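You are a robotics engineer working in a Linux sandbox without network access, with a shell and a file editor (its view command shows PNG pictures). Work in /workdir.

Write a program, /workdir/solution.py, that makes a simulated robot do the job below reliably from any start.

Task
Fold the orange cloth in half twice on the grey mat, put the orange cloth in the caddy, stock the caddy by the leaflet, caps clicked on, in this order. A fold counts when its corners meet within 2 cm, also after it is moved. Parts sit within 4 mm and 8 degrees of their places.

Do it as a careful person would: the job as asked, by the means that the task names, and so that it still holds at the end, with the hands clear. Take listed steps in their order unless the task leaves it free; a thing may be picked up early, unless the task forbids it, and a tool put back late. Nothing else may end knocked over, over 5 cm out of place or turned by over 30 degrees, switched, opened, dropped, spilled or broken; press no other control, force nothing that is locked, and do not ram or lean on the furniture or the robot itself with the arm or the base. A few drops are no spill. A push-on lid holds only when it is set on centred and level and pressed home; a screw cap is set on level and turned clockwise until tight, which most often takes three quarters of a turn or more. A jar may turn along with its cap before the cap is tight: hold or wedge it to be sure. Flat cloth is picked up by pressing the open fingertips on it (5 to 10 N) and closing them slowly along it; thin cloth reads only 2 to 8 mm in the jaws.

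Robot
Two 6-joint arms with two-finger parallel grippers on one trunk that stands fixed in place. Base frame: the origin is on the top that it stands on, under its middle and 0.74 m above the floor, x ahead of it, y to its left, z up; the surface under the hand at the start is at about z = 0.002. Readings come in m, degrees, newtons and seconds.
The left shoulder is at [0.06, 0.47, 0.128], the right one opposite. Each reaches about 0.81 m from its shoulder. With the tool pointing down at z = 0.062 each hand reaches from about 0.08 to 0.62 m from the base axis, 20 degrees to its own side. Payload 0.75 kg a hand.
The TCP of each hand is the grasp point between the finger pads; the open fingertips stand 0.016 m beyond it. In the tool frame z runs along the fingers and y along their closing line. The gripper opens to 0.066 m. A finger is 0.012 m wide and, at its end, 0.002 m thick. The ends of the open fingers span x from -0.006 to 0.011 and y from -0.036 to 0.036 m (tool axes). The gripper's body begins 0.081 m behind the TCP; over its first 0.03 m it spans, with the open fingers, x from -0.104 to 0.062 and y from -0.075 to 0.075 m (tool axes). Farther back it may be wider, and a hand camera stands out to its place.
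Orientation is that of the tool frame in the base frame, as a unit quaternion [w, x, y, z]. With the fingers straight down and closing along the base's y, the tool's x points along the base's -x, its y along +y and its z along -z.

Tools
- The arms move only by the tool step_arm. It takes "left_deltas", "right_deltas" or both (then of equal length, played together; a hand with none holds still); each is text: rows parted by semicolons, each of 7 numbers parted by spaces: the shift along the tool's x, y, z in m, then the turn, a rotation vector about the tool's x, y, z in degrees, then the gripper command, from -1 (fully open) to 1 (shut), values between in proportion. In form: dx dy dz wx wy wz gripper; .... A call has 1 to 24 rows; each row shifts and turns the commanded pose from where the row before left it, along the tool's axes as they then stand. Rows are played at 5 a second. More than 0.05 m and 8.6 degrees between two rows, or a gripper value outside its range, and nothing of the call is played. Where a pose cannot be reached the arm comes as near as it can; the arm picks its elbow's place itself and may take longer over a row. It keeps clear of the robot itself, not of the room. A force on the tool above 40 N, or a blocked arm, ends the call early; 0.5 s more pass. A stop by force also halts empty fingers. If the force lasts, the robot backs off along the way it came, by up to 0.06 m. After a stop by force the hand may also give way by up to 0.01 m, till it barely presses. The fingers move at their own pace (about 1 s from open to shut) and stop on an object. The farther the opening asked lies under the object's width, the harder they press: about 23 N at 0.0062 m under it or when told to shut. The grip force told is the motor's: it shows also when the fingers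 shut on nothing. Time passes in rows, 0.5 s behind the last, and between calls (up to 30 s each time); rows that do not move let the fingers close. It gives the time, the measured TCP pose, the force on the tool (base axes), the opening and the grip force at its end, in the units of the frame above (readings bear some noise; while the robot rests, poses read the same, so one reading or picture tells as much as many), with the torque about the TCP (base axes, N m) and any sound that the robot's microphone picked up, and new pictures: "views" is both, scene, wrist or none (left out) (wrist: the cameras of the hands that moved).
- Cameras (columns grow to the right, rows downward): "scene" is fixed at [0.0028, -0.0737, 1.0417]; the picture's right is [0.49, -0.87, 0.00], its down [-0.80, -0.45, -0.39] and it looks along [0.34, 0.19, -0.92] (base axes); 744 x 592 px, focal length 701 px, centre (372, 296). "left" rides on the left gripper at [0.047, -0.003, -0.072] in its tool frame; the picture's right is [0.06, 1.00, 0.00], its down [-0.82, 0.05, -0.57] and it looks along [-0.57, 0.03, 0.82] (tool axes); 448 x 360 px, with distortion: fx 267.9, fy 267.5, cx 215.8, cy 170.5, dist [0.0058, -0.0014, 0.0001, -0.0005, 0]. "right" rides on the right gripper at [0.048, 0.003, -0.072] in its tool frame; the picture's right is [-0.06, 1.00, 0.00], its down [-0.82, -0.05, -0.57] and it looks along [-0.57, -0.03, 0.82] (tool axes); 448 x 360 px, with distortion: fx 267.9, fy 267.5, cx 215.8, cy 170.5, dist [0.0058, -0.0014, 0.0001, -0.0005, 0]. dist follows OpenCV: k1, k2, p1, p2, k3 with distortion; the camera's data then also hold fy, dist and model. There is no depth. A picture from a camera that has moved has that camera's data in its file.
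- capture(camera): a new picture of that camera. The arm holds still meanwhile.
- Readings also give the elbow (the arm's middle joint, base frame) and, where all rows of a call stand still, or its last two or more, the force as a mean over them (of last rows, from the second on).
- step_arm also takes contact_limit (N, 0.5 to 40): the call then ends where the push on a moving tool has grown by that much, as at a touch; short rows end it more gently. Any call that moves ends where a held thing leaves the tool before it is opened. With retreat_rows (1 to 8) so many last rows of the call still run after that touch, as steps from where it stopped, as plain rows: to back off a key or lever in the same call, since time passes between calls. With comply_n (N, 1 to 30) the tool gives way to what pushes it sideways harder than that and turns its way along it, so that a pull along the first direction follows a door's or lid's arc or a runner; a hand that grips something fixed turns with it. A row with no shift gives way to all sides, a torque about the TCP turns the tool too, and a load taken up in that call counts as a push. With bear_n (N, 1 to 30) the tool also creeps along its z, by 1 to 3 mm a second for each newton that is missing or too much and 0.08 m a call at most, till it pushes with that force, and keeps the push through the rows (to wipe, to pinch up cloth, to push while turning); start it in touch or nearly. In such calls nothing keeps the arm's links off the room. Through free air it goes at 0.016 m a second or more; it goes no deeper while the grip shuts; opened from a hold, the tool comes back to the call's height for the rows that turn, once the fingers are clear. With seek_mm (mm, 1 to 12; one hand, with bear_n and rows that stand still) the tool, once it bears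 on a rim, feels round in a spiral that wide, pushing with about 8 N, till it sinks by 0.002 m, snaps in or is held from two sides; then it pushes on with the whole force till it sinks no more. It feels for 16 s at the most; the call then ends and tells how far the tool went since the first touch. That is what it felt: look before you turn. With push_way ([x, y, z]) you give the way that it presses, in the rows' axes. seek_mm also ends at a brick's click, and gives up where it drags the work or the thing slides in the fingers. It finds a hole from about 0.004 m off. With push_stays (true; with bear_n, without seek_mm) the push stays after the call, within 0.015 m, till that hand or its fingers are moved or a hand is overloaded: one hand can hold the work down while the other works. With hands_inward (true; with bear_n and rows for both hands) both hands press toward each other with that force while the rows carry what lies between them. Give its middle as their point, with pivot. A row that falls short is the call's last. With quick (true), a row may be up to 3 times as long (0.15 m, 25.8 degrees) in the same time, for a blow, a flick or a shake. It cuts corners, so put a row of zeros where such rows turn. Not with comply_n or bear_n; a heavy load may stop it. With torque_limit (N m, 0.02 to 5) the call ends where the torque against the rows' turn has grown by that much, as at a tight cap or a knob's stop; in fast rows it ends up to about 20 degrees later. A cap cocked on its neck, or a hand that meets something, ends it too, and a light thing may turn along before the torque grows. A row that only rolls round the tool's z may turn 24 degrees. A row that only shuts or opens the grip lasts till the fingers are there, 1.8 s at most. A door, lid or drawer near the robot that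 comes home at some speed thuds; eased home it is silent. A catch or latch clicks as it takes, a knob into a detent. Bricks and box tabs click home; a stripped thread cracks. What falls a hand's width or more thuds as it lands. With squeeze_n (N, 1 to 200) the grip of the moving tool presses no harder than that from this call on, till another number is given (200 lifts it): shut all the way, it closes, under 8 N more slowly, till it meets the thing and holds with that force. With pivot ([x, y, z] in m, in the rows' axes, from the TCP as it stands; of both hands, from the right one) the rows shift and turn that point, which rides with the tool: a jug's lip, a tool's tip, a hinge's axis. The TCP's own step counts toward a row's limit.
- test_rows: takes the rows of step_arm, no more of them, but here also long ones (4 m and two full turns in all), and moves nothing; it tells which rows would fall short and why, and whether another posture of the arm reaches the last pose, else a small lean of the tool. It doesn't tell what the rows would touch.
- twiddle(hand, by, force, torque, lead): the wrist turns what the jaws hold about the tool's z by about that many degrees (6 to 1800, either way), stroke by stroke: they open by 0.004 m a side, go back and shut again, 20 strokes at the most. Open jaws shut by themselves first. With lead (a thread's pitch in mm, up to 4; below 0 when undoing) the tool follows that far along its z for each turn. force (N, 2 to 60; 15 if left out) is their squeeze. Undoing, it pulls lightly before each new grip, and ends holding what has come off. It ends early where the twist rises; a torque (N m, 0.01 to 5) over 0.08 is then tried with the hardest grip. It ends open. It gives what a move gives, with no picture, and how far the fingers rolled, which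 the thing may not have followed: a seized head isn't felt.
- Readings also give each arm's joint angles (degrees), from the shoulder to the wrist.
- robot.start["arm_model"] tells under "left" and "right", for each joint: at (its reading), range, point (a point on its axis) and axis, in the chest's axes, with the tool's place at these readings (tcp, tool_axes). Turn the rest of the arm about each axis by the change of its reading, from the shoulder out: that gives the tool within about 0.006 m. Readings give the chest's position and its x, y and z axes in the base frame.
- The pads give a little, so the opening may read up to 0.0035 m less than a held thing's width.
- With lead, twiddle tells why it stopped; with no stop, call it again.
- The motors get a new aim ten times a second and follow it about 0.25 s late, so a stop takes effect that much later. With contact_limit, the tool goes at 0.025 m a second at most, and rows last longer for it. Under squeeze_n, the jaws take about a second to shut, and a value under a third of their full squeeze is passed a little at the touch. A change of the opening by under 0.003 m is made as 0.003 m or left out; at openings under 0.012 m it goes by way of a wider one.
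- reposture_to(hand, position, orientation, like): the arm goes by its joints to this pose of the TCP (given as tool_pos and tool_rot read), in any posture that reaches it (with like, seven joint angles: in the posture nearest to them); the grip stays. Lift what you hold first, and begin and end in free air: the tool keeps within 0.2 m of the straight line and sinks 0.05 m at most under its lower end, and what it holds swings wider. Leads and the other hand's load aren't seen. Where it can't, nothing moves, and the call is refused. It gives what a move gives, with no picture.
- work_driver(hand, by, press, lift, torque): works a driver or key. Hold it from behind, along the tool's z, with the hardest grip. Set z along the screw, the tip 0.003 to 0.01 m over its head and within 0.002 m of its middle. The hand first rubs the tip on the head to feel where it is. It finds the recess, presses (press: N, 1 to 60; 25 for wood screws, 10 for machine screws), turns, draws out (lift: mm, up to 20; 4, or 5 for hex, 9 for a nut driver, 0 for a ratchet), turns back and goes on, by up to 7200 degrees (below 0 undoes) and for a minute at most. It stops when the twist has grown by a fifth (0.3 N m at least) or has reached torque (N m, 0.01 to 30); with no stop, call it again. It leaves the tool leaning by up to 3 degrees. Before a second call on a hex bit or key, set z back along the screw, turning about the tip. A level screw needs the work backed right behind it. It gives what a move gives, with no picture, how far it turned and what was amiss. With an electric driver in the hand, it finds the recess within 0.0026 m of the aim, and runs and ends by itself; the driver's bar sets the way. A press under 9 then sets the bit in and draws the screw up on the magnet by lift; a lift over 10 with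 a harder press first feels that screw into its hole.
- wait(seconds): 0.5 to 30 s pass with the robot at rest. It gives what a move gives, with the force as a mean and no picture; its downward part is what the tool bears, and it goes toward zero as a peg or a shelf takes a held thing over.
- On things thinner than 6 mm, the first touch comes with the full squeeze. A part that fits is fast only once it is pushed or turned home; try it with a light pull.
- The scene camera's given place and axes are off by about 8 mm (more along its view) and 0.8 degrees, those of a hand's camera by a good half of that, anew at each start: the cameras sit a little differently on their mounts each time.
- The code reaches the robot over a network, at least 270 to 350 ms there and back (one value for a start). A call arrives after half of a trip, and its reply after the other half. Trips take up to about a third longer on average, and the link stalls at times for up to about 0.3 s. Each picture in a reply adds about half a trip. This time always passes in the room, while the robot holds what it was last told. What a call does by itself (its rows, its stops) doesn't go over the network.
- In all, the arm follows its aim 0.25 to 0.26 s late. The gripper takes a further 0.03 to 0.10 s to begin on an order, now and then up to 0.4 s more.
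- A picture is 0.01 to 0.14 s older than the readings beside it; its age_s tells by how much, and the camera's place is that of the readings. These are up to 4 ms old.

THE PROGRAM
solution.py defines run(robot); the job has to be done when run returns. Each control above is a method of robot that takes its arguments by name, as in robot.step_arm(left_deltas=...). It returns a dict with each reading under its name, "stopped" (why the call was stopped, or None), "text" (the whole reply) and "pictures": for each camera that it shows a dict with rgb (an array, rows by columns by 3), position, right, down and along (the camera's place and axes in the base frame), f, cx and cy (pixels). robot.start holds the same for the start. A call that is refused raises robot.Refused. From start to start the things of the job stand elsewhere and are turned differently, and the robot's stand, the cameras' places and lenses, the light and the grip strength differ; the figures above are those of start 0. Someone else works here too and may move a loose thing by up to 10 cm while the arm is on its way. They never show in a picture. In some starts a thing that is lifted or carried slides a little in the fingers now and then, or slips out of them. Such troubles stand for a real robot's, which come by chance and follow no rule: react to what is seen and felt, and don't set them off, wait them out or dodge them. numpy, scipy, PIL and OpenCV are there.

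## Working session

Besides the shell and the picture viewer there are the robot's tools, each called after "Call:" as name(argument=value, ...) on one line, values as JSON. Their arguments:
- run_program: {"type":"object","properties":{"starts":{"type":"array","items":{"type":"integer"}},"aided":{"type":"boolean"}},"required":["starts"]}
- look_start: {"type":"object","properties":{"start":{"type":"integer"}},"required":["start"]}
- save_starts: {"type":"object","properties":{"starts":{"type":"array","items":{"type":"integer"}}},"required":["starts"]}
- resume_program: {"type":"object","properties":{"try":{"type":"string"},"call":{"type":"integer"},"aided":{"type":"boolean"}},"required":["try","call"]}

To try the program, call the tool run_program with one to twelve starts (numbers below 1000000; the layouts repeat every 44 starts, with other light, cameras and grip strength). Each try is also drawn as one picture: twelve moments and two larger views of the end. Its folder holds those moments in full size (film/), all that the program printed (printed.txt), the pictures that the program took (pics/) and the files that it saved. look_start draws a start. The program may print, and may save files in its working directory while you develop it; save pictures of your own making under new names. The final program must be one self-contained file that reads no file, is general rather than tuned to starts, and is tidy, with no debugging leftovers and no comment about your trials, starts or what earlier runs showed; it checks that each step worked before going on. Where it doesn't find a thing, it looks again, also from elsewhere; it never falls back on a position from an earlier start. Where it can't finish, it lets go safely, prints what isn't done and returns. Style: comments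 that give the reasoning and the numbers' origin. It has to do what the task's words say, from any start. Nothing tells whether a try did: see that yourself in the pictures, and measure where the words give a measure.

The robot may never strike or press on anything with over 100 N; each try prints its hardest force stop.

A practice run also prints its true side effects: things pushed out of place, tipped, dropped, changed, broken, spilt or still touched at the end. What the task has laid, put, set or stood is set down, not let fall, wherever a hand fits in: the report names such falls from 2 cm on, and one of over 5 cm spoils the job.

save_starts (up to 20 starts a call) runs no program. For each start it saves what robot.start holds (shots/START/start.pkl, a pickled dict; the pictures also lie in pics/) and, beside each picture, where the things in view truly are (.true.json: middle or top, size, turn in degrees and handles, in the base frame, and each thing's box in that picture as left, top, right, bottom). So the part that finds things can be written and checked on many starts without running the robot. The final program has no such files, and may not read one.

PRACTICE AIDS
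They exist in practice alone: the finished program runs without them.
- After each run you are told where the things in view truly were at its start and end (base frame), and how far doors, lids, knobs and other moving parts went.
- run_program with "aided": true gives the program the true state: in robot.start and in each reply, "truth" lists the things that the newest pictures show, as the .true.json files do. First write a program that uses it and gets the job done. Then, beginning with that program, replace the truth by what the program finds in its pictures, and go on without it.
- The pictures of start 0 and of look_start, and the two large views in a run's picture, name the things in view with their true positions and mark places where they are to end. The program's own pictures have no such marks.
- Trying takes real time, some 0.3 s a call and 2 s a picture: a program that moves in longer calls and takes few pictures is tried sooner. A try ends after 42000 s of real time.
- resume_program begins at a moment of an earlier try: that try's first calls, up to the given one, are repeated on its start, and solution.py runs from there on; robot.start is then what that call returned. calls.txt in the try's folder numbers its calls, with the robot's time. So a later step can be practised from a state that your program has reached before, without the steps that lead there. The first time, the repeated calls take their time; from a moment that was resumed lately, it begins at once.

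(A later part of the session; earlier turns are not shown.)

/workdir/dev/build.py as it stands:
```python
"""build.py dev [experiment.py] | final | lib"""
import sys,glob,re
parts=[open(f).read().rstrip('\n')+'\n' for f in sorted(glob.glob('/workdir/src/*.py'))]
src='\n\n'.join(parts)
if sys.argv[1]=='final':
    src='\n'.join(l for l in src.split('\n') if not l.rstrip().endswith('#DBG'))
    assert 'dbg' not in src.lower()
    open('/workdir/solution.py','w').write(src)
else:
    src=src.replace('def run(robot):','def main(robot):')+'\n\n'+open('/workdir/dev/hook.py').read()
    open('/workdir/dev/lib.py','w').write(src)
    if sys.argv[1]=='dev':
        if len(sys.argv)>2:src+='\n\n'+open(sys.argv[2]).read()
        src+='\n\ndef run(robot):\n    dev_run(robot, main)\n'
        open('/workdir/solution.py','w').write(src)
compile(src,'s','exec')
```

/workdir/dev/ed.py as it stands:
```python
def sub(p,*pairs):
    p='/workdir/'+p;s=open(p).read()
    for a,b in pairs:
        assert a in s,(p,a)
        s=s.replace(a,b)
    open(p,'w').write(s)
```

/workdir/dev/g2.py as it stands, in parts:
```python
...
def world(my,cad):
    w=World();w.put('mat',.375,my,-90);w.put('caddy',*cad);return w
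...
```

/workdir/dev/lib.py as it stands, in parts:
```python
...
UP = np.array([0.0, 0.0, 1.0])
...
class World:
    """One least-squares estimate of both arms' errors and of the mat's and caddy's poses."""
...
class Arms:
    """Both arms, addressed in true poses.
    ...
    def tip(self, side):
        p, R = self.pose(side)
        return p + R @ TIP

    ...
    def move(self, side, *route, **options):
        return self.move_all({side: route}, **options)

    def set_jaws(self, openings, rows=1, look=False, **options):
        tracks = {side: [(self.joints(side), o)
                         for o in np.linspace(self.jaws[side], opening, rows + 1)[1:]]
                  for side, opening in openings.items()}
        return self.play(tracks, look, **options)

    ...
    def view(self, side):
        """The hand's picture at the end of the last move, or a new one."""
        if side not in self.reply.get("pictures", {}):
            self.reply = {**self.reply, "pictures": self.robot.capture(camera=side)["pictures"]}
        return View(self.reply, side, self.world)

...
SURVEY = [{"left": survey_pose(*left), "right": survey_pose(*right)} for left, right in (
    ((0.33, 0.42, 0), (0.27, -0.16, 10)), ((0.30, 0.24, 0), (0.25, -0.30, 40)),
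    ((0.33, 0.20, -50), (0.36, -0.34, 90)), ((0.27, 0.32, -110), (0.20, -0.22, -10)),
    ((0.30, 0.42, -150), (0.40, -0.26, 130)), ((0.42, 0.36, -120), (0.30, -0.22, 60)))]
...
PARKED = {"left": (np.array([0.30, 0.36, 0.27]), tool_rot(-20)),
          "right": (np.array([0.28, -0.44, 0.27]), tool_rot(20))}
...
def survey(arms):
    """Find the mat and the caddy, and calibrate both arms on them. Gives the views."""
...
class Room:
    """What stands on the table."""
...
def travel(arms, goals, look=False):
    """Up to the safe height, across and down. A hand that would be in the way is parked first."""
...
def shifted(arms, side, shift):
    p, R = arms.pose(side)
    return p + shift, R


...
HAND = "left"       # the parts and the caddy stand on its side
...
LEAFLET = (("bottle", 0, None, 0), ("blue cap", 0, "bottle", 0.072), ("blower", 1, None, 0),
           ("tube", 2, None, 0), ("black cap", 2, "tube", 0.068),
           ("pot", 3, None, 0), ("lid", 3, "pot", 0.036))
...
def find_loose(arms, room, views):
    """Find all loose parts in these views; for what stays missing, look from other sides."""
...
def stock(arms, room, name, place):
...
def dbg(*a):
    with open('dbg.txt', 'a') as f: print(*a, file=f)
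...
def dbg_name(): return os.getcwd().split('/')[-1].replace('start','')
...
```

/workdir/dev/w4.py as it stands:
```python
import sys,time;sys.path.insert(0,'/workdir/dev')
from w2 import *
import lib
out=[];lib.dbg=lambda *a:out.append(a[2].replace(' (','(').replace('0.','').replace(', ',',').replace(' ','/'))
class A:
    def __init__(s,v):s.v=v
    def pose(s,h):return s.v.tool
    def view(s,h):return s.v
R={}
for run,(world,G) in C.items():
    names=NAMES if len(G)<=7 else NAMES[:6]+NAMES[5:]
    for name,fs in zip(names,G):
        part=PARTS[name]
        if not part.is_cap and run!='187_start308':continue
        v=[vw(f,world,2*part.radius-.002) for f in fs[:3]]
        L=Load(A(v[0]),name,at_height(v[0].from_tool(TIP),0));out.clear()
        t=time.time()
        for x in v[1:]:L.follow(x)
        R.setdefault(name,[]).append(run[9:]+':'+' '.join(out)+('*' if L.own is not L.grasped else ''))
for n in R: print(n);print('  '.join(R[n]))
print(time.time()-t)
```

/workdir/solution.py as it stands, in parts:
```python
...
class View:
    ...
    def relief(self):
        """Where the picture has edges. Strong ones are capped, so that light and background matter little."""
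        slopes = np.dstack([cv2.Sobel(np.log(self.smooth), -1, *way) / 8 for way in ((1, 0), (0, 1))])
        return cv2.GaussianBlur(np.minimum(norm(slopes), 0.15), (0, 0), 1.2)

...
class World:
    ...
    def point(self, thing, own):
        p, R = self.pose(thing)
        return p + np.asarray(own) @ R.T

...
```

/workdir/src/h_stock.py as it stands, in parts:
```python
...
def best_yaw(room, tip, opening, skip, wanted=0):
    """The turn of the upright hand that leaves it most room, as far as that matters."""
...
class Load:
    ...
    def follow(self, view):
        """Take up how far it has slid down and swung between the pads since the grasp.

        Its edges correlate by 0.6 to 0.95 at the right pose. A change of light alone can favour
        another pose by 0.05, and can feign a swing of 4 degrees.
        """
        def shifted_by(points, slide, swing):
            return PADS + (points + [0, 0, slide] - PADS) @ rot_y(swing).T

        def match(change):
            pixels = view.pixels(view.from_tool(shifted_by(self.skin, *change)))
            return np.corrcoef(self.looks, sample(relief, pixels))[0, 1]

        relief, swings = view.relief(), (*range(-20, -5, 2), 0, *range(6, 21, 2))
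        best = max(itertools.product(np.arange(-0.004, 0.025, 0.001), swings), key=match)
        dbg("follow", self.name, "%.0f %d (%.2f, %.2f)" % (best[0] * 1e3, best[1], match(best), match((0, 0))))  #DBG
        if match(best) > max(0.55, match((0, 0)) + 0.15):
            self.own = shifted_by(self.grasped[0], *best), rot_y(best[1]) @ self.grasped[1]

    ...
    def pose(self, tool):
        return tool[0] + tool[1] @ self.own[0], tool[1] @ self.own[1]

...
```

```bash
cd /workdir && for s in 33 38; do grep -vE "^ *[0-9]+ +[0-9]+ [lr] " runs/188_start$s/dbg.txt | grep -v "^follow\|^heading" | cut -c1-70 | tr '\n' '|' | cut -c1-1300; echo; done; cat > dev/x67.py <<'E'
_pick=pick_up
def pick_up(arms, room, name, wary):
    load=_pick(arms, room, name, wary)
    if load:
        k=[1,.7,1.1,.85][int(dbg_name().split('start')[-1].split('_')[-1])%4]
        up={"bottle":.016,"blue cap":.011,"blower":.014,"tube":.016,"black cap":.005,"pot":.007,"lid":.004}[name]*k
        dbg("## regrip",name,round(up*1e3,1));z=arms.tip(HAND)[2]
        goal=shifted(arms,HAND,UP*up)
        arms.set_jaws({HAND:2*load.part.radius+.008},rows=2)
        arms.move(HAND,goal,step=.004,rest=2)
        arms.set_jaws({HAND:0},rows=2);dbg("## rose",round((arms.tip(HAND)[2]-z)*1e3,1))
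    return load
def main(robot):
    arms = Arms(robot, World());room=Room(arms.world);views = survey(arms)
    find_loose(arms, room, [view for view in views if view.side == HAND][:len(SURVEY)])
    travel(arms, {"right": PARKED["right"]})
    for name, *place in LEAFLET:stock(arms, room, name, place)
E
grep -n "def dbg_name" -A3 -r dev/*.py | grep -v "lib.py\|final" | head -5; python dev/build.py dev dev/x67.py
```

```text
found {'blower': [202, 439], 'tube': [118, 79], 'pot': [187, 248], 'bo|## bottle|saved prebottle 35 126.6|## LOST bottle pick None|{'name': 'white spray bottle', 'centre': [0.229, 0.172, 0.048], 'size'|caddy [-0.4 -0.2 -0. ] [[361, 380], [457, 477]]|found {'blower': [202, 439], 'tube': [118, 79], 'pot': [186, 248], 'bl|## LOST bottle pick None|{'name': 'white spray bottle', 'centre': [0.229, 0.172, 0.048], 'size'|caddy [-0.  -0.1 -0.1] [[358, 378], [460, 474]]|found {'blower': [202, 439], 'tube': [118, 79], 'pot': [186, 248], 'bl|fallen bottle [0.2283 0.1687 0.    ] 0.33 [-0.  0.  1.] {'name': 'whit|## LOST bottle pick None|{'name': 'white spray bottle', 'centre': [0.229, 0.172, 0.048], 'size'|caddy [-0.1  0.1  0. ] [[360, 379], [464, 474]]|found {'blower': [202, 439], 'tube': [118, 79], 'pot': [186, 248], 'bl|fallen bottle [0.2282 0.1685 0.    ] 0.49 [-0.  0.  1.] {'name': 'whit|see bottle [ 1.9 -2.1  0. ] 0.95|see bottle [ 0.  -0.3  0. ] 0.95|grip bottle 0.0295 32.9 [ 3.2 -0.  55.5]|true [2.5 0.8 0. ] 0 |caddy [0.5 0.2 0.1] [[34, 34], [66, 68]]|caddy [0.2 0.2 0.1] [[23, 43], [12, 18]]|gap [[0.5, -0.2], [0.9, 0.1]]|true [ 0.9 -0.5  0.9] 0 ('off', [-1.2, -2.0])|at  [-1.1 -0.4 18.1] 2.4  0|at  [ 0.3  0.1 14.2] 1.8  0|at 3 [0.3 0.1 2.1] 13.0  0|seated bottle 0.99 0.23|## RESULT bot

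found {'blower': [161, 379], 'tube': [203, 276], 'pot': [159, 126], 'b|## bottle|saved prebottle 26 93.9|see bottle [2.2 0.7 0.1] 0.92|see bottle [-0.4  0.5  0.1] 0.87|grip bottle 0.0298 26.3 [ 2.6 -0.  55.5]|true [ 0.4  0.2 -0. ] 0 |caddy [ 0.3  0.2 -0. ] [[33, 34], [34, 37]]|caddy [-0.2  0.3  0.1] [[31, 42], [14, 16]]|gap [[0.1, -0.5], [-0.4, 0.1]]|true [ 0.3  0.2 -0. ] 0 ('off', [-2.2, -1.2])|at  [-0.6  0.7 17.6] 2.3  0|at  [ 0.2  0.7 13.5] 1.5  0|at 3 [ 0.5  1.  -0.9] 5.2  0|seated bottle 1.0 0.21|## RESULT bottle [-0.8  0.   0. ] 0 caddy [0.415, 0.2] -90.0|## blue cap|saved prebluecap 42 125.2|see blue cap [1.3 0.6 0. ] 0.82|see blue cap [-0.3 -0.2  0.3] 0.66|grip blue cap 0.0232 25.8 [ 1.6 -0.  21.8]|true [ 0.5 -0.9  0. ] 0 |caddy [-0.1 -0.1 -0.2] [[45, 49], [34, 34]]|caddy [ 0.3 -0.3 -0.2] [[32, 42], [10, 13]]|at  [ 0.6 -0.1 19.4] 3.0  0|at  [ 0.9 -0.1  4.6] 3.3  0|at  [ 0.5 -0.1  1.5] 7.4  0|at 8 [ 1.  -0.1  1.2] 11.5  0|at 13 [ 1.1 -0.2  1. ] 17.3  0|at 18 [ 1.1 -0.1 -0.1] 20.0  1|seated blue cap 1.0 0.76|## RESULT blue cap [-0.8  0.   0. ] 0 caddy [0.415, 0.2] -90.0|## blower|saved preblower 64 161.9|see blower [ 2.2 -2.1  0.2] 0.82|see blower [-0.6  0.7  0.6] 0.84|grip blower 0.0424 7.9 [ 1.9 -0.  46. ]|true [-0.5  1.4  0. ] 0 |caddy [-0.4 -0.   0.2] [[30, 30], [10, 11

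dev/hook.py:67:def dbg_name(): return os.getcwd().split('/')[-1].replace('start','')
dev/hook.py-68-def dbg_part(v,poses,tag):
dev/hook.py-69-    if not LOG:return
dev/hook.py-70-    im=cv2.resize(np.ascontiguousarray(v.rgb[...,::-1]),None,fx=2,fy=2,interpolation=cv2.INTER_CUBIC)
--
```

Call:
run_program(starts=[308,309,310,311,312,313], aided=true)

```text
start 308: the program ran to its end; ended at 492 s after 248 calls; force stops 0; side effects: none; picture: runs/189_start308/film.png
truly, at the start (base frame, m): orange cloth middle [0.381, -0.173, 0.019], its own corners [[0.276, -0.209, 0.003], [0.348, -0.218, 0.003], [0.462, -0.253, 0.005], [0.412, -0.032, 0.004]], 42% lying open; grey mat top [0.375, -0.195, 0.002], turned -90.0 degrees; caddy top [0.446, 0.15, 0.004], turned -90.0 degrees; white spray bottle middle [0.246, 0.084, 0.048], turned -31.0 degrees; red air blower middle [0.496, 0.309, 0.059], turned -15.0 degrees; yellow swab tube middle [0.184, 0.092, 0.039], turned -4.0 degrees; green putty pot middle [0.306, 0.296, 0.022], turned 154.0 degrees; blue bottle cap middle [0.372, 0.416, 0.015], turned -125.0 degrees; black tube cap middle [0.277, 0.429, 0.009], turned 158.0 degrees; green pot lid middle [0.203, 0.375, 0.008], turned 68.0 degrees; teal cleaning caddy middle [0.415, 0.15, 0.017], turned -90.0 degrees; leaflet middle [0.644, 0.235, 0.133], turned -90.0 degrees
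truly, at the end (base frame, m): orange cloth middle [0.381, -0.173, 0.019], its own corners [[0.276, -0.209, 0.003], [0.348, -0.218, 0.003], [0.462, -0.253, 0.005], [0.412, -0.032, 0.004]], 42% lying open; grey mat top [0.375, -0.195, 0.002], turned -90.0 degrees; caddy top [0.446, 0.15, 0.004], turned -90.0 degrees; white spray bottle middle [0.32, 0.22, 0.052], turned -30.0 degrees; red air blower middle [0.322, 0.168, 0.063], turned -122.0 degrees; yellow swab tube middle [0.321, 0.121, 0.043], turned -7.0 degrees; green putty pot middle [0.322, 0.08, 0.026], turned 28.0 degrees; blue bottle cap middle [0.32, 0.22, 0.091], turned -148.0 degrees; black tube cap middle [0.321, 0.121, 0.081], turned 95.0 degrees; green pot lid middle [0.322, 0.08, 0.048], turned 27.0 degrees; teal cleaning caddy middle [0.415, 0.15, 0.017], turned -90.0 degrees; yellow data lead middle [0.33, -0.503, 0.002]; red data lead middle [0.233, -0.503, 0.002]; yellow data plug middle [0.306, -0.595, 0.004], turned 90.0 degrees; blue data lead middle [0.427, -0.503, 0.002]; yellow data plug middle [0.354, -0.595, 0.004], turned 90.0 degrees

start 309: the program ran to its end; ended at 427 s after 172 calls; force stops 0; side effects: none; picture: runs/189_start309/film.png
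truly, at the start (base frame, m): orange cloth middle [0.406, -0.093, 0.021], its own corners [[0.305, -0.051, 0.013], [0.358, -0.102, 0.003], [0.484, -0.205, 0.005], [0.478, 0.008, 0.005]], 36% lying open; caddy top [0.422, 0.25, 0.005], turned 178.0 degrees; white spray bottle middle [0.216, 0.284, 0.048], turned -82.0 degrees; red air blower middle [0.239, 0.215, 0.059], turned -22.0 degrees; yellow swab tube middle [0.275, 0.441, 0.039], turned 132.0 degrees; green putty pot middle [0.213, 0.407, 0.022], turned -35.0 degrees; blue bottle cap middle [0.427, 0.448, 0.015], turned 16.0 degrees; black tube cap middle [0.36, 0.459, 0.009], turned 120.0 degrees; green pot lid middle [0.258, 0.507, 0.008], turned -57.0 degrees; blue data plug middle [0.403, -0.445, 0.004], turned 90.0 degrees; yellow data plug middle [0.354, -0.445, 0.004], turned 90.0 degrees; blue data plug middle [0.451, -0.445, 0.004], turned 90.0 degrees; yellow data plug middle [0.306, -0.445, 0.004], turned 90.0 degrees; blue data lead middle [0.427, -0.353, 0.002]; yellow data lead middle [0.33, -0.353, 0.002]; red data plug middle [0.257, -0.445, 0.004], turned 90.0 degrees
truly, at the end (base frame, m): orange cloth middle [0.406, -0.093, 0.021], its own corners [[0.305, -0.051, 0.013], [0.358, -0.102, 0.003], [0.484, -0.205, 0.005], [0.478, 0.008, 0.005]], 36% lying open; grey mat top [0.375, -0.045, 0.002], turned -90.0 degrees; caddy top [0.423, 0.25, 0.005], turned 177.0 degrees; white spray bottle middle [0.497, 0.374, 0.052], turned -65.0 degrees; red air blower middle [0.25, 0.205, 0.059], turned -28.0 degrees; yellow swab tube middle [0.275, 0.441, 0.039], turned 132.0 degrees; green putty pot middle [0.213, 0.407, 0.022], turned -35.0 degrees; blue bottle cap middle [0.497, 0.374,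 0.091], turned 92.0 degrees; black tube cap middle [0.36, 0.459, 0.009], turned 120.0 degrees; green pot lid middle [0.258, 0.507, 0.008], turned -57.0 degrees; teal cleaning caddy middle [0.424, 0.282, 0.018], turned 177.0 degrees; yellow data plug middle [0.306, -0.445, 0.004], turned 90.0 degrees; red data plug middle [0.257, -0.445, 0.004], turned 90.0 degrees; yellow data plug middle [0.354, -0.445, 0.004], turned 90.0 degrees; red data plug middle [0.209, -0.445, 0.004], turned 90.0 degrees; yellow data lead middle [0.33, -0.353, 0.002]
<run_path>.Trouble: the caddy does not stay in its place

start 310: the program ran to its end; ended at 427 s after 193 calls; force stops 0; side effects: none; picture: runs/189_start310/film.png
truly, at the start (base frame, m): orange cloth middle [0.379, -0.15, 0.021], its own corners [[0.29, -0.101, 0.022], [0.33, -0.17, 0.003], [0.401, -0.257, 0.003], [0.48, -0.06, 0.021]], 28% lying open; grey mat top [0.375, -0.145, 0.002], turned -90.0 degrees; caddy top [0.424, 0.152, 0.005], turned -180.0 degrees; white spray bottle middle [0.282, 0.415, 0.048], turned -4.0 degrees; red air blower middle [0.268, 0.318, 0.059], turned -8.0 degrees; yellow swab tube middle [0.219, 0.145, 0.039], turned -26.0 degrees; green putty pot middle [0.115, 0.179, 0.022], turned -58.0 degrees; blue bottle cap middle [0.449, 0.357, 0.015], turned -175.0 degrees; black tube cap middle [0.487, 0.46, 0.009], turned 41.0 degrees; green pot lid middle [0.197, 0.28, 0.008], turned 8.0 degrees; teal cleaning caddy middle [0.424, 0.183, 0.018], turned -180.0 degrees; leaflet middle [0.643, 0.285, 0.133], turned -90.0 degrees
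truly, at the end (base frame, m): orange cloth middle [0.379, -0.15, 0.021], its own corners [[0.29, -0.101, 0.022], [0.33, -0.17, 0.003], [0.401, -0.257, 0.003], [0.48, -0.06, 0.021]], 28% lying open; grey mat top [0.375, -0.145, 0.002], turned -90.0 degrees; caddy top [0.423, 0.153, 0.005], turned -180.0 degrees; white spray bottle middle [0.491, 0.28, 0.052], turned -34.0 degrees; red air blower middle [0.441, 0.278, 0.063], turned 12.0 degrees; yellow swab tube middle [0.393, 0.278, 0.043], turned 39.0 degrees; green putty pot middle [0.351, 0.278, 0.026], turned 22.0 degrees; blue bottle cap middle [0.491, 0.28, 0.091], turned -159.0 degrees; black tube cap middle [0.393, 0.278, 0.081], turned 80.0 degrees; green pot lid middle [0.351, 0.278, 0.048], turned 58.0 degrees; teal cleaning caddy middle [0.423, 0.184, 0.018], turned -180.0 degrees; yellow data lead middle [0.33, -0.453, 0.002]; red data lead middle [0.233, -0.453, 0.002]; leaflet middle [0.643, 0.285, 0.133], turned -90.0 degrees; yellow data plug middle [0.306, -0.545, 0.004], turned 90.0 degrees; red data plug middle [0.257, -0.545, 0.004], turned 90.0 degrees

start 311: the program ran to its end; ended at 468 s after 224 calls; force stops 1, the hardest at 40 N; side effects: none; picture: runs/189_start311/film.png
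truly, at the start (base frame, m): orange cloth middle [0.403, -0.126, 0.019], its own corners [[0.294, -0.099, 0.003], [0.356, -0.157, 0.003], [0.468, -0.224, 0.005], [0.468, -0.012, 0.004]], 37% lying open; grey mat top [0.375, -0.145, 0.002], turned -90.0 degrees; caddy top [0.446, 0.2, 0.004], turned -90.0 degrees; white spray bottle middle [0.4, 0.433, 0.048], turned 146.0 degrees; red air blower middle [0.142, 0.165, 0.059], turned -32.0 degrees; yellow swab tube middle [0.227, 0.153, 0.039], turned -153.0 degrees; green putty pot middle [0.025, 0.302, 0.022], turned -145.0 degrees; blue bottle cap middle [0.314, 0.337, 0.015], turned 52.0 degrees; black tube cap middle [0.206, 0.402, 0.009], turned -45.0 degrees; teal cleaning caddy middle [0.415, 0.2, 0.017], turned -90.0 degrees; leaflet middle [0.644, 0.285, 0.133], turned -90.0 degrees
truly, at the end (base frame, m): orange cloth middle [0.403, -0.126, 0.019], its own corners [[0.294, -0.099, 0.003], [0.356, -0.157, 0.003], [0.468, -0.224, 0.005], [0.468, -0.012, 0.004]], 37% lying open; caddy top [0.447, 0.198, 0.004], turned -90.0 degrees; white spray bottle middle [0.321, 0.268, 0.052], turned 67.0 degrees; red air blower middle [0.322, 0.215, 0.063], turned -30.0 degrees; green putty pot middle [0.323, 0.127, 0.026], turned -108.0 degrees; blue bottle cap middle [0.321, 0.268, 0.091], turned -50.0 degrees; black tube cap middle [0.323, 0.167, 0.081], turned -109.0 degrees; green pot lid middle [0.323, 0.127, 0.048], turned 18.0 degrees; teal cleaning caddy middle [0.416, 0.198, 0.017], turned -90.0 degrees; yellow data lead middle [0.33, -0.453, 0.002]; red data lead middle [0.233, -0.453, 0.002]; yellow data plug middle [0.306, -0.545, 0.004], turned 90.0 degrees; red data plug middle [0.257, -0.545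, 0.004], turned 90.0 degrees; yellow data plug middle [0.354, -0.545, 0.004], turned 90.0 degrees; red data plug middle [0.209, -0.545, 0.004], turned 90.0 degrees; blue data lead middle [0.427, -0.453, 0.002]

start 312: the program ran to its end; ended at 450 s after 223 calls; force stops 0; side effects: none; picture: runs/189_start312/film.png
truly, at the start (base frame, m): orange cloth middle [0.421, -0.167, 0.018], its own corners [[0.313, -0.2, 0.003], [0.39, -0.211, 0.003], [0.505, -0.234, 0.003], [0.436, -0.023, 0.004]], 40% lying open; caddy top [0.446, 0.2, 0.004], turned -90.0 degrees; white spray bottle middle [0.431, 0.341, 0.048], turned -5.0 degrees; red air blower middle [0.281, 0.462, 0.059], turned -89.0 degrees; yellow swab tube middle [0.182, 0.332, 0.039], turned 141.0 degrees; green putty pot middle [0.23, 0.213, 0.022], turned 122.0 degrees; blue bottle cap middle [0.486, 0.443, 0.015], turned 138.0 degrees; black tube cap middle [0.367, 0.422, 0.009], turned -102.0 degrees; green pot lid middle [0.192, 0.132, 0.008], turned 8.0 degrees; teal cleaning caddy middle [0.415, 0.2, 0.017], turned -90.0 degrees; leaflet middle [0.644, 0.285, 0.133], turned -90.0 degrees
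truly, at the end (base frame, m): orange cloth middle [0.421, -0.167, 0.018], its own corners [[0.313, -0.2, 0.003], [0.39, -0.211, 0.003], [0.505, -0.234, 0.003], [0.436, -0.023, 0.004]], 40% lying open; grey mat top [0.375, -0.145, 0.002], turned -90.0 degrees; caddy top [0.446, 0.2, 0.004], turned -90.0 degrees; white spray bottle middle [0.32, 0.271, 0.052], turned 6.0 degrees; red air blower middle [0.322, 0.22, 0.063], turned -140.0 degrees; yellow swab tube middle [0.322, 0.17, 0.043], turned -81.0 degrees; green putty pot middle [0.321, 0.129, 0.026], turned 66.0 degrees; blue bottle cap middle [0.32, 0.271, 0.091], turned 101.0 degrees; black tube cap middle [0.322, 0.17, 0.081], turned 170.0 degrees; green pot lid middle [0.321, 0.129, 0.048], turned -6.0 degrees; teal cleaning caddy middle [0.415, 0.2, 0.017], turned -90.0 degrees; red data lead middle [0.233, -0.453, 0.002]; yellow data lead middle [0.33, -0.453, 0.002]; red data plug middle [0.257, -0.545, 0.004], turned 90.0 degrees; yellow data plug middle [0.306, -0.545, 0.004], turned 90.0 degrees; yellow data plug middle [0.354, -0.545, 0.004], turned 90.0 degrees

start 313: the program ran to its end; ended at 417 s after 211 calls; force stops 0; side effects: none; picture: runs/189_start313/film.png
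truly, at the start (base frame, m): orange cloth middle [0.409, -0.186, 0.019], its own corners [[0.304, -0.223, 0.003], [0.385, -0.245, 0.003], [0.477, -0.261, 0.003], [0.405, -0.045, 0.004]], 36% lying open; grey mat top [0.375, -0.195, 0.002], turned -90.0 degrees; caddy top [0.446, 0.15, 0.004], turned -90.0 degrees; white spray bottle middle [0.244, 0.242, 0.048], turned 36.0 degrees; red air blower middle [0.126, 0.255, 0.059], turned 9.0 degrees; yellow swab tube middle [0.368, 0.372, 0.039], turned 106.0 degrees; green putty pot middle [0.124, -0.021, 0.022], turned -134.0 degrees; blue bottle cap middle [0.388, 0.309, 0.015], turned 91.0 degrees; black tube cap middle [0.239, 0.339, 0.009], turned 135.0 degrees; green pot lid middle [0.335, 0.313, 0.008], turned 176.0 degrees; teal cleaning caddy middle [0.415, 0.15, 0.017], turned -90.0 degrees; leaflet middle [0.644, 0.235, 0.133], turned -90.0 degrees
truly, at the end (base frame, m): orange cloth middle [0.409, -0.186, 0.019], its own corners [[0.304, -0.223, 0.003], [0.385, -0.245, 0.003], [0.477, -0.261, 0.003], [0.405, -0.045, 0.004]], 36% lying open; grey mat top [0.375, -0.195, 0.002], turned -90.0 degrees; caddy top [0.444, 0.152, 0.004], turned -90.0 degrees; white spray bottle middle [0.318, 0.223, 0.052], turned 44.0 degrees; red air blower middle [0.319, 0.17, 0.063], turned 32.0 degrees; yellow swab tube middle [0.32, 0.122, 0.043], turned -151.0 degrees; green putty pot middle [0.318, 0.082, 0.026], turned 152.0 degrees; blue bottle cap middle [0.318, 0.223, 0.091], turned 90.0 degrees; black tube cap middle [0.32, 0.122, 0.081], turned 87.0 degrees; green pot lid middle [0.318, 0.082, 0.048], turned 159.0 degrees; teal cleaning caddy middle [0.413, 0.152, 0.017], turned -90.0 degrees; yellow data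 lead middle [0.33, -0.503, 0.002]; red data lead middle [0.233, -0.503, 0.002]; yellow data plug middle [0.306, -0.595, 0.004], turned 90.0 degrees; blue data lead middle [0.427, -0.503, 0.002]; yellow data plug middle [0.354, -0.595, 0.004], turned 90.0 degrees
```

```bash
cd /workdir && for d in runs/189_*; do echo "== $d"; grep -hE "^follow|## rose|## LOST|Mishap|stopped" $d/dbg.txt | sed 's/follow //;s/## //;s/0\.\([0-9][0-9]\)/\1/g' | tr '\n' '|' | cut -c1-900; echo; done; grep -vE "^ *[0-9]+ +[0-9]+ [lr] " runs/189_start309/dbg.txt | sed -n '/## blower/,$p' | cut -c1-90 | head -24; sed -n '/^def caddy_in_place/,/^def settle_heading/p' src/b_view.py;  sed -n '/def support/,/def copy/p' src/b_view.py; sed -n '/## bottle/,/see bottle/p' runs/188_start33/dbg.txt | cut -c1-200 | head -12; sed -n '/^def travel/,$p' src/d_room.py
```

```text
== runs/189_start308
rose 14.0|bottle 11 0 (70, 23)|bottle 11 0 (72, 22)|rose 11.3|blue cap 7 0 (81, 42)|blue cap 7 0 (82, 45)|rose 14.7|blower 11 0 (66, 37)|blower 14 8 (65, 36)|blower 11 6 (73, 38)|blower 10 6 (74, 36)|rose 17.2|tube 16 0 (77, 04)|tube 16 0 (77, 04)|rose 4.6|black cap 2 0 (81, 62)|black cap 2 0 (82, 69)|rose 6.3|pot 4 0 (77, 43)|pot 4 0 (73, 42)|rose 4.2|lid 0 8 (71, 63)|lid -1 6 (69, 61)|

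== runs/189_start309
rose 10.9|bottle 11 6 (52, 30)|bottle 11 6 (53, 37)|bottle 6 0 (51, 33)|bottle 10 6 (53, 38)|LOST bottle held None|rose 12.1|bottle 11 0 (77, 18)|bottle 11 0 (76, 23)|rose 5.8|blue cap 5 0 (77, 42)|blue cap 7 0 (76, 29)|rose 10.0|blower 11 10 (63, 36)|blower 15 16 (55, 23)|blower 15 16 (59, 29)|blower 15 14 (55, 31)|blower 18 10 (58, 23)|blower 24 12 (43, 01)|blower 24 12 (44, 10)|blower 20 20 (48, 20)|blower 24 12 (51, 07)|blower 24 12 (51, 11)|blower 20 20 (44, 14)|blower 24 12 (54, 05)|blower 24 10 (41, 03)|blower 24 10 (45, 08)|blower 20 20 (50, 18)|blower 24 12 (51, 08)|blower 24 10 (51, 10)|blower 19 16 (43, 13)|blower 24 12 (53, 05)|blower 24 10 (43, 01)|blower 23 8 (45, 09)|

== runs/189_start310
rose 17.0|bottle 16 0 (73, 14)|bottle 16 0 (74, 07)|LOST blue cap pick None|rose 10.6|blue cap 8 0 (87, 27)|blue cap 8 0 (84, 34)|rose 14.6|blower 12 0 (67, 32)|blower 12 0 (73, 26)|rose 17.1|tube 16 0 (73, 16)|tube 16 0 (71, 29)|rose 4.9|black cap 3 6 (83, 68)|black cap 3 6 (85, 72)|rose 7.3|pot 8 0 (81, 32)|pot 8 0 (79, 35)|rose 5.0|lid 4 0 (93, 63)|lid 3 0 (88, 60)|

== runs/189_start311
rose 14.0|bottle 9 0 (53, 27)|bottle 9 0 (54, 31)| 39  122 l n5 [332  266  0749] e [ 2.7 -2.8 15.1 -0.8 -1.3  0.1] F [-0.2, -0.5, 0.0] op 0296 32.9  ['stopped in row 5 (left hand): the force on the tool passed its limit at 40 N (the readings are from after the stop); the commanded pose is now the measured one']|at  [-6.  -0.4 31.8] 0.0 stopped in r 0|bottle 9 6 (61, 32)|bottle 9 6 (63, 29)|rose 9.5|blue cap 7 0 (79, 30)|blue cap 7 0 (79, 31)|rose 11.9|blower 11 6 (67, 49)|blower 11 6 (67, 46)|rose 10.7|tube 7 0 (51, 17)|tube 7 0 (57, 17)|rose 3.5|black cap 0 8 (75, 64)|black cap 0 6 (78, 68)|rose 4.9|pot 2 6 (67, 65)|pot 2 6 (63, 63)|rose 3.7|lid 3 0 (62, 39)|lid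 3 0 (62, 41)|

== runs/189_start312
rose 16.0|bottle 14 0 (74, 05)|bottle 14 0 (74, 02)|rose 11.9|blue cap 10 0 (84, 28)|blue cap 10 0 (83, 28)|rose 14.4|blower 13 0 (70, 29)|blower 13 0 (73, 37)|rose 17.5|tube 16 0 (67, -04)|tube 16 0 (71, 25)|rose 5.1|black cap 4 0 (80, 47)|black cap 4 0 (80, 53)|LOST pot pick None|rose 6.6|pot 7 0 (86, 23)|pot 6 0 (80, 27)|rose 3.5|lid 0 6 (77, 71)|lid 0 6 (75, 72)|

== runs/189_start313
rose 12.6|bottle 14 0 (74, 23)|bottle 14 0 (75, 16)|rose 7.3|blue cap 6 6 (78, 52)|blue cap 6 6 (80, 54)|rose 11.6|blower 11 0 (76, 44)|blower 11 0 (72, 37)|rose 12.6|tube 12 0 (63, 14)|tube 12 0 (62, 19)|rose 4.6|black cap 3 0 (67, 27)|black cap 3 0 (64, 29)|rose 6.1|pot 6 0 (63, 35)|pot 6 0 (61, 36)|rose 3.5|lid 3 0 (80, 58)|lid 3 0 (81, 57)|

## blower
saved preblower 137 320.2
see blower [ 0.8 -0.7 -0. ] 0.82
see blower [-0.7  0.7  0.2] 0.85
grip blower 0.0417 7.6 [ 1.9 -0.  45.1]
true [-2.7  0.5 -0. ] 0 
## regrip blower 9.8
## rose 10.0
follow blower 11 10 (0.63, 0.36)
caddy [-0.3  0.5 -0. ] [[2, 2], [4, 4]]
follow blower 15 16 (0.55, 0.23)
follow blower 15 16 (0.59, 0.29)
follow blower 15 14 (0.55, 0.31)
follow blower 18 10 (0.58, 0.23)
follow blower 24 12 (0.43, 0.01)
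follow blower 24 12 (0.44, 0.10)
caddy [-0.6 -0.2 -0.1] [[89, 99], [104, 106]]
follow blower 20 20 (0.48, 0.20)
caddy [ 0.4  0.2 -0.1] [[3, 3], [3, 3]]
follow blower 24 12 (0.51, 0.07)
follow blower 24 12 (0.51, 0.11)
follow blower 20 20 (0.44, 0.14)
follow blower 24 12 (0.54, 0.05)
follow blower 24 10 (0.41, 0.03)
def caddy_in_place(world, views, spans=WIDE[2:]):
    """Fit the caddy near its last place; it is there if most of the edges in view bear that out."""
    saved = world.copy()
    world.adjust(views, ("caddy", "mat"), spans)
    met, shown = world.support(views, "caddy").sum(0)
    dbg("caddy", difference(world.pose("caddy"), moved(saved[3]["caddy"], saved[0][SLOTS["caddy"]]))[[0, 1, 5]].round(1), world.support(views, "caddy").tolist())  #DBG
    if met >= max(8, 0.45 * shown):
        return True
    world.restore(saved, views)
    return False


def settle_heading(world, views, things, rough, quarters):
    def support(self, views, thing):
        """For each kind of the thing's edges: how many points lie within a pixel of the estimate, of how many."""
        return np.sum([[(np.sum(np.abs(((view.pixels(points) - found) * normal).sum(1)) < 1), sought)
                        for points, found, normal, sought in self.sightings(view, thing, 4)] for view in views], 0)

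    def copy(self):
## bottle
saved prebottle 35 126.6
 36  132 l n24 [0.2103 0.2049 0.1798] e [ 1.   0.9 -0.2  0.3 -0.4  0.1] F [-1.5, 4.2, -1.6] op 0.066 0.1  
## LOST bottle pick None
{'name': 'white spray bottle', 'centre': [0.229, 0.172, 0.048], 'size': [0.032, 0.032, 0.096], 'yaw': -164.0, 'tilt': 0, 'foot_top_z': [0.0, 0.096]}
 38  136 l n13 [0.3214 0.4188 0.2528] e [-2.8 -1.1 -2.1 -0.4  0.6 -0.1] F [-4.3, -0.4, -4.0] op 0.066 0.0  
 39  139 l n9 [0.2972 0.2402 0.2559] e [ 2.8  0.1  1.1  0.4 -0.   0. ] F [-4.4, 3.6, -3.2] op 0.066 0.1  
 40  142 l n11 [0.3261 0.2041 0.2553] e [-0.4 -0.1  0.5 -0.1 -0.1  0.2] F [-4.3, 3.9, -3.6] op 0.066 0.0  
 41  146 l n13 [0.2734 0.3256 0.2538] e [ 1.4  0.3 -1.1 -0.  -0.2 -0. ] F [3.6, -4.3, 2.9] op 0.066 0.0  
 42  149 l n9 [0.3044 0.4224 0.2537] e [-0.4 -0.3 -1.2 -0.3 -0.   0.1] F [2.8, -1.9, 2.7] op 0.066 0.0  
 43  151 l n7 [0.4204 0.3641 0.2543] e [-2.3 -0.8 -0.5  0.2  0.4 -0.2] F [-4.4, 2.2, -2.9] op 0.066 0.0  
caddy [-0.4 -0.2 -0. ] [[361, 380], [457, 477]]
def travel(arms, goals, look=False):
    """Up to the safe height, across and down. A hand that would be in the way is parked first."""
    def routes(ends):
        return {side: [aloft(side, arms.pose(side)), aloft(side, end), end] for side, end in ends.items()}

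    def roomy(ends):
        ways = {side: [arms.pose(side)] * 9 for side in SHOULDER}
        ways.update({side: between(side, *route[:2], np.linspace(0.2, 1, 8)) + route[2:]
                     for side, route in routes(ends).items()})
        return all(hands_gap(dict(zip(ways, poses))) > 0.015 for poses in zip(*ways.values()))

    # A straight elbow may bend backward till the arm is blocked. From there it can go by its joints
    # to a pose that is too near to be reached that way.
    for _ in range(3):
        for side in arms.straight():
            arms.reposture(side, drawn_in(side, aloft(side, arms.pose(side)), 90))
        if not roomy(goals):
            arms.move_all(routes(PARKED))
        arrived = arms.move_all(routes(goals), look=look)
        if not arms.straight():
            break
    return arrived
```

```bash
cd /workdir && sed -n '/## blower/,$p' runs/189_start309/dbg.txt | cut -c1-110 | head -22; grep -h -A3 "^grip blower" runs/188_*/dbg.txt >/dev/null; for d in runs/188_*; do sed -n '/^grip blower/,/^gap/p' $d/dbg.txt | grep "^caddy" | sed 's/.*\] \[\[/[[/' | tr '\n' ' '; echo; done; python - <<'E'
import glob,cv2,numpy as np
f=[p for p in sorted(glob.glob('runs/189_start309/pics/*_left.png')) if 139<=int(p.split('/')[-1][:3])][:15]
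ims=[]
for p in f:
    im=cv2.resize(cv2.imread(p),None,fx=.7,fy=.7);cv2.putText(im,p.split('/')[-1][:3],(4,18),0,.6,(255,255,255),2);ims.append(im)
while len(ims)%5: ims.append(ims[0]*0)
cv2.imwrite('dev/v/a.png',np.vstack([np.hstack(ims[i:i+5]) for i in range(0,len(ims),5)]))
E
```

```text
## blower
saved preblower 137 320.2
138  325 l n15 [0.2189 0.2454 0.1767] e [ 0.5 -0.4 -3.3  0.2 -0.8 -0. ] F [2.1, -2.6, 1.3] op 0.0659 0.0  
see blower [ 0.8 -0.7 -0. ] 0.82
139  327 l n4 [0.2414 0.2127 0.1323] e [-0.7  0.3  2.3  0.1  0.1  0.2] F [-0.4, -0.9, 2.2] op 0.0659 0.1  
see blower [-0.7  0.7  0.2] 0.85
140  330 l n9 [0.2421 0.213  0.0399] e [ 0.8  0.1  0.9 -0.3 -0.   0.3] F [-0.8, -0.3, 2.3] op 0.0659 0.0  
141  331 l n2 [0.2417 0.2136 0.0302] e [ 0.4  0.5 -0.8  0.   0.2 -0.6] F [0.0, 0.2, 1.6] op 0.0659 0.1  
142  334 l n1 [0.2415 0.2135 0.0291] e [-0.3 -0.1 -1.1  0.2 -0.4  0.3] F [1.2, -1.5, 4.3] op 0.0417 7.6 {'sque
grip blower 0.0417 7.6 [ 1.9 -0.  45.1]
true [-2.7  0.5 -0. ] 0 
## regrip blower 9.8
143  336 l n2 [0.2414 0.2136 0.029 ] e [-0.1  0.  -0.1  0.1 -0.1 -0.2] F [1.4, -0.7, 1.7] op 0.0554 0.0  
144  338 l n5 [0.2408 0.215  0.038 ] e [-0.6  1.5 -0.9 -0.1  0.4 -0.1] F [0.8, -0.4, -5.0] op 0.0554 0.1  
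145  340 l n2 [0.2416 0.2146 0.0391] e [ 0.8 -0.5  1.1  0.  -0.1  0.3] F [0.0, -1.0, 0.9] op 0.0429 6.6  
## rose 10.0
146  344 l n16 [0.4482 0.3718 0.1721] e [-3.5  0.6 -2.  -0.2  0.4  0.1] F [-4.6, 1.2, -2.5] op 0.0413 7.9  
follow blower 11 10 (0.63, 0.36)
caddy [-0.3  0.5 -0. ] [[2, 2], [4, 4]]
147  347 l n9 [0.3269 0.4188 0.2549] e [ 2.4 -1.1  0.1 -0.4 -0.2 -0.3] F [4.0, -0.8, 1.5] op 0.0413 7.9  
follow blower 15 16 (0.55, 0.23)
148  350 l n9 [0.2945 0.2424 0.2525] e [ 0.2  2.3 -2.4  0.3  0.3  0.3] F [-4.0, 3.4, -3.9] op 0.0413 8.2  
[[30, 30], [10, 12]] [[17, 19], [4, 4]] 
[[33, 33], [12, 15]] [[8, 9], [7, 7]] 
[[30, 30], [13, 13]] [[11, 12], [2, 4]] 
[[5, 5], [10, 11]] [[4, 4], [4, 5]] 
[[5, 5], [19, 19]] [[6, 6], [12, 14]] 
[[29, 29], [11, 12]] [[18, 18], [4, 4]] 
[[4, 4], [10, 10]] [[5, 5], [4, 5]] 
[[31, 31], [18, 18]] [[15, 18], [9, 9]] 
[[33, 33], [17, 17]] [[12, 13], [5, 6]] 
[[30, 30], [10, 11]] [[12, 21], [7, 7]] 
```

View /workdir/dev/v/a.png

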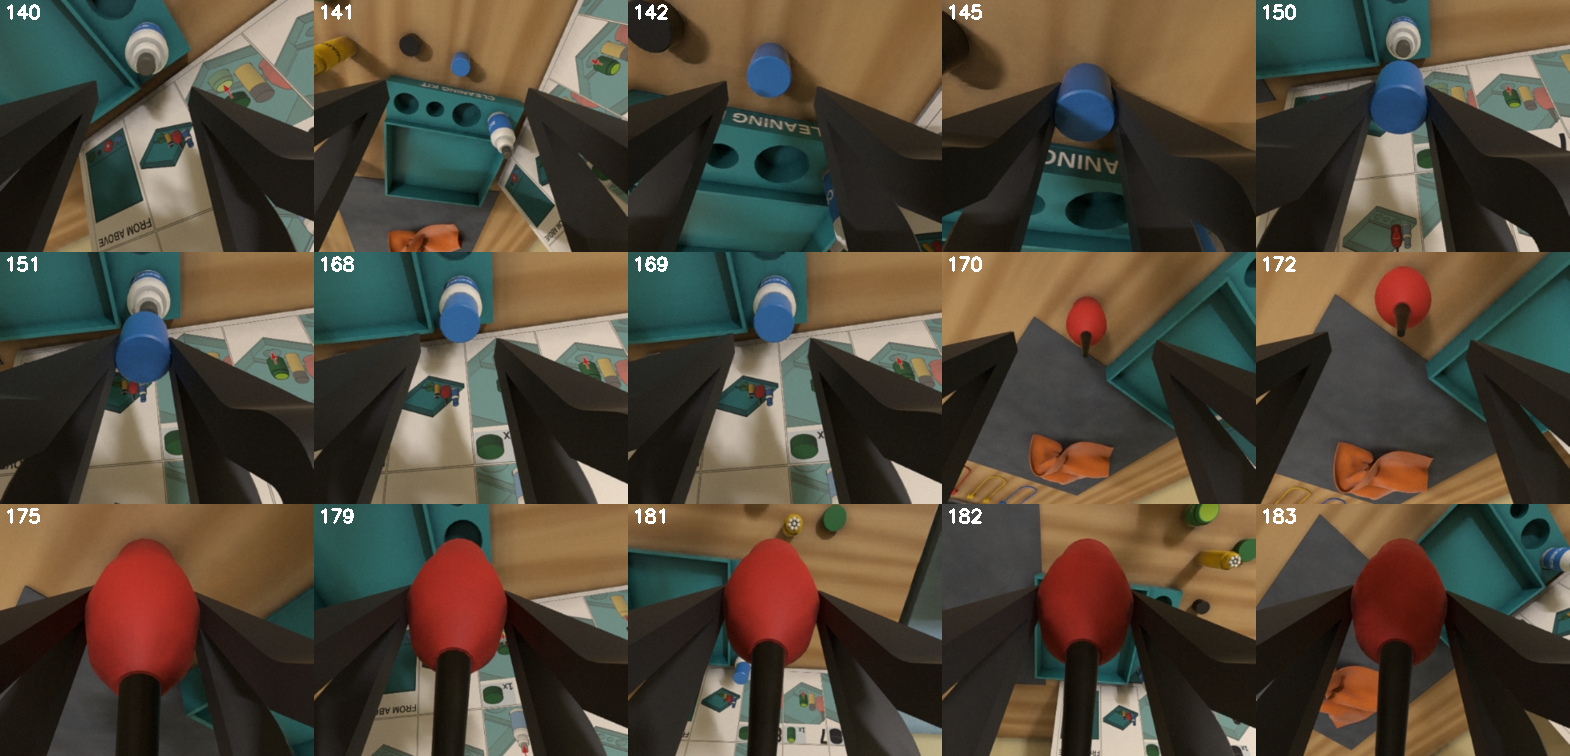

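```bash
cd /workdir && python - <<'E'
import sys;sys.path.insert(0,'dev')
from ed import sub
sub('src/h_stock.py',('''        Its edges correlate by 0.6 to 0.95 at the right pose. A change of light alone can favour
        another pose by 0.05, and can feign a swing of 4 degrees.
''','''        Its edges correlate by 0.5 to 0.95 at the right pose. A change of light alone can favour
        another pose by 0.05, and can feign a swing of 4 degrees, or more on a short cap.
'''),
('''        relief, swings = view.relief(), (*range(-20, -5, 2), 0, *range(6, 21, 2))
''','''        relief = view.relief()
        swings = (0,) if self.part.is_cap else (*range(-20, -5, 2), 0, *range(6, 21, 2))
'''),
('max(0.55, match((0, 0)) + 0.15)','max(0.45, match((0, 0)) + 0.15)'),
('''    for _ in range(3):
        yaw = best_yaw(room, world.point("caddy", own) + UP * (part.grip + 0.008), 2 * part.radius + 0.01, skip, turn)
''','''    for more in (0, -70, 70):       # from one side the load may hide too many of the caddy's edges
        tip = world.point("caddy", own) + UP * (part.grip + 0.008)
        yaw = best_yaw(room, tip, 2 * part.radius + 0.01, skip, turn + more)
'''))
E
python dev/build.py lib; python dev/w4.py | grep -o "[0-9]*:[^ ]* [^ ]*\*"; python dev/build.py final && wc -l solution.py && grep -ciE "dbg|truth|pickle|open\(" solution.py; cp solution.py dev/final_190.py; rm -rf dev/src_190; cp -r src dev/src_190; diff dev/final_187.py solution.py
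```

```text
33:3/0(78,51) 3/0(84,56)*
308:16/0(80,17) 16/0(79,16)*
2807 solution.py
0
371a372,376
>     def relief(self):
>         """Where the picture has edges. Strong ones are capped, so that light and background matter little."""
>         slopes = np.dstack([cv2.Sobel(np.log(self.smooth), -1, *way) / 8 for way in ((1, 0), (0, 1))])
>         return cv2.GaussianBlur(np.minimum(norm(slopes), 0.15), (0, 0), 1.2)
> 
1141a1147,1156
>     def skin(self, view, pose):
>         """Points 3 pixels apart on the side that shows. They lie a mm out, so as to take in the outline."""
>         profile = np.vstack([self.profile, [self.profile[-1, 0], 0]])
>         lengths = np.r_[0, np.cumsum(norm(np.diff(profile, axis=0)))]
>         rings = zip(*(np.interp(np.arange(0, lengths[-1], 0.001), lengths, column) for column in profile.T))
>         round_it = np.array([toward(a) for a in range(0, 360, 4)])
>         points = pose[0] + np.vstack([round_it * (radius + 0.001) + UP * z for z, radius in rings]) @ pose[1].T
>         points = points[np.argsort(view.depth(points))]
>         return points[np.unique(np.round(view.pixels(points) / 3), axis=0, return_index=True)[1]]
> 
2259c2274
<     """The hand's picture, with a note of where parts cover it."""
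---
>     """The hand's picture, with a note of where parts cover it. The load's pose is brought up to date."""
2262a2278
>         load.follow(view)
2332,2334c2348,2374
<         p, R = arms.pose(HAND)
<         self.own = R.T @ (foot - p) * [1, 0, 1], np.diag([1.0, -1.0, -1.0])
<         self.grasped = self.own[0][0]
---
>         self.note_grasp(foot)
> 
>     def note_grasp(self, foot):
>         """Keep where it is and how it looks in the fingers, which have just shut on it."""
>         (p, R), view = self.arms.pose(HAND), self.arms.view(HAND)
>         self.own = self.grasped = R.T @ (foot - p) * [1, 0, 1], np.diag([1.0, -1.0, -1.0])
>         skin = self.part.skin(view, self.pose(view.tool))
>         self.skin, self.looks = (skin - view.tool[0]) @ view.tool[1], sample(view.relief(), view.pixels(skin))
> 
>     def follow(self, view):
>         """Take up how far it has slid down and swung between the pads since the grasp.
> 
>         Its edges correlate by 0.5 to 0.95 at the right pose. A change of light alone can favour
>         another pose by 0.05, and can feign a swing of 4 degrees, or more on a short cap.
>         """
>         def shifted_by(points, slide, swing):
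>             return PADS + (points + [0, 0, slide] - PADS) @ rot_y(swing).T
> 
>         def match(change):
>             pixels = view.pixels(view.from_tool(shifted_by(self.skin, *change)))
>             return np.corrcoef(self.looks, sample(relief, pixels))[0, 1]
> 
>         relief = view.relief()
>         swings = (0,) if self.part.is_cap else (*range(-20, -5, 2), 0, *range(6, 21, 2))
>         best = max(itertools.product(np.arange(-0.004, 0.025, 0.001), swings), key=match)
>         if match(best) > max(0.45, match((0, 0)) + 0.15):
>             self.own = shifted_by(self.grasped[0], *best), rot_y(best[1]) @ self.grasped[1]
2349,2350c2389,2391
<         swing = own[0] - np.clip(own[0], self.grasped - 0.002, self.grasped + 0.002)
<         self.own = own, rot_y(np.degrees(swing / (own - PADS)[2])) @ np.diag([1.0, -1.0, -1.0])
---
>         off = (own - self.grasped[0])[0]
>         swing = off - np.clip(off, -0.002, 0.002)
>         self.own = own, rot_y(np.degrees(swing / (own - PADS)[2])) @ self.grasped[1]
2432,2433c2473,2475
<     for _ in range(3):
<         yaw = best_yaw(room, world.point("caddy", own) + UP * (part.grip + 0.008), 2 * part.radius + 0.01, skip, turn)
---
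>     for more in (0, -70, 70):       # from one side the load may hide too many of the caddy's edges
>         tip = world.point("caddy", own) + UP * (part.grip + 0.008)
>         yaw = best_yaw(room, tip, 2 * part.radius + 0.01, skip, turn + more)
2531,2532c2573,2574
<         arms.set_jaws({HAND: 0})
<         load.own = Load(arms, load.name, aim + UP * (height - part.height)).own
---
>         arms.set_jaws({HAND: 0}, look=True)
>         load.note_grasp(aim + UP * (height - part.height))
```

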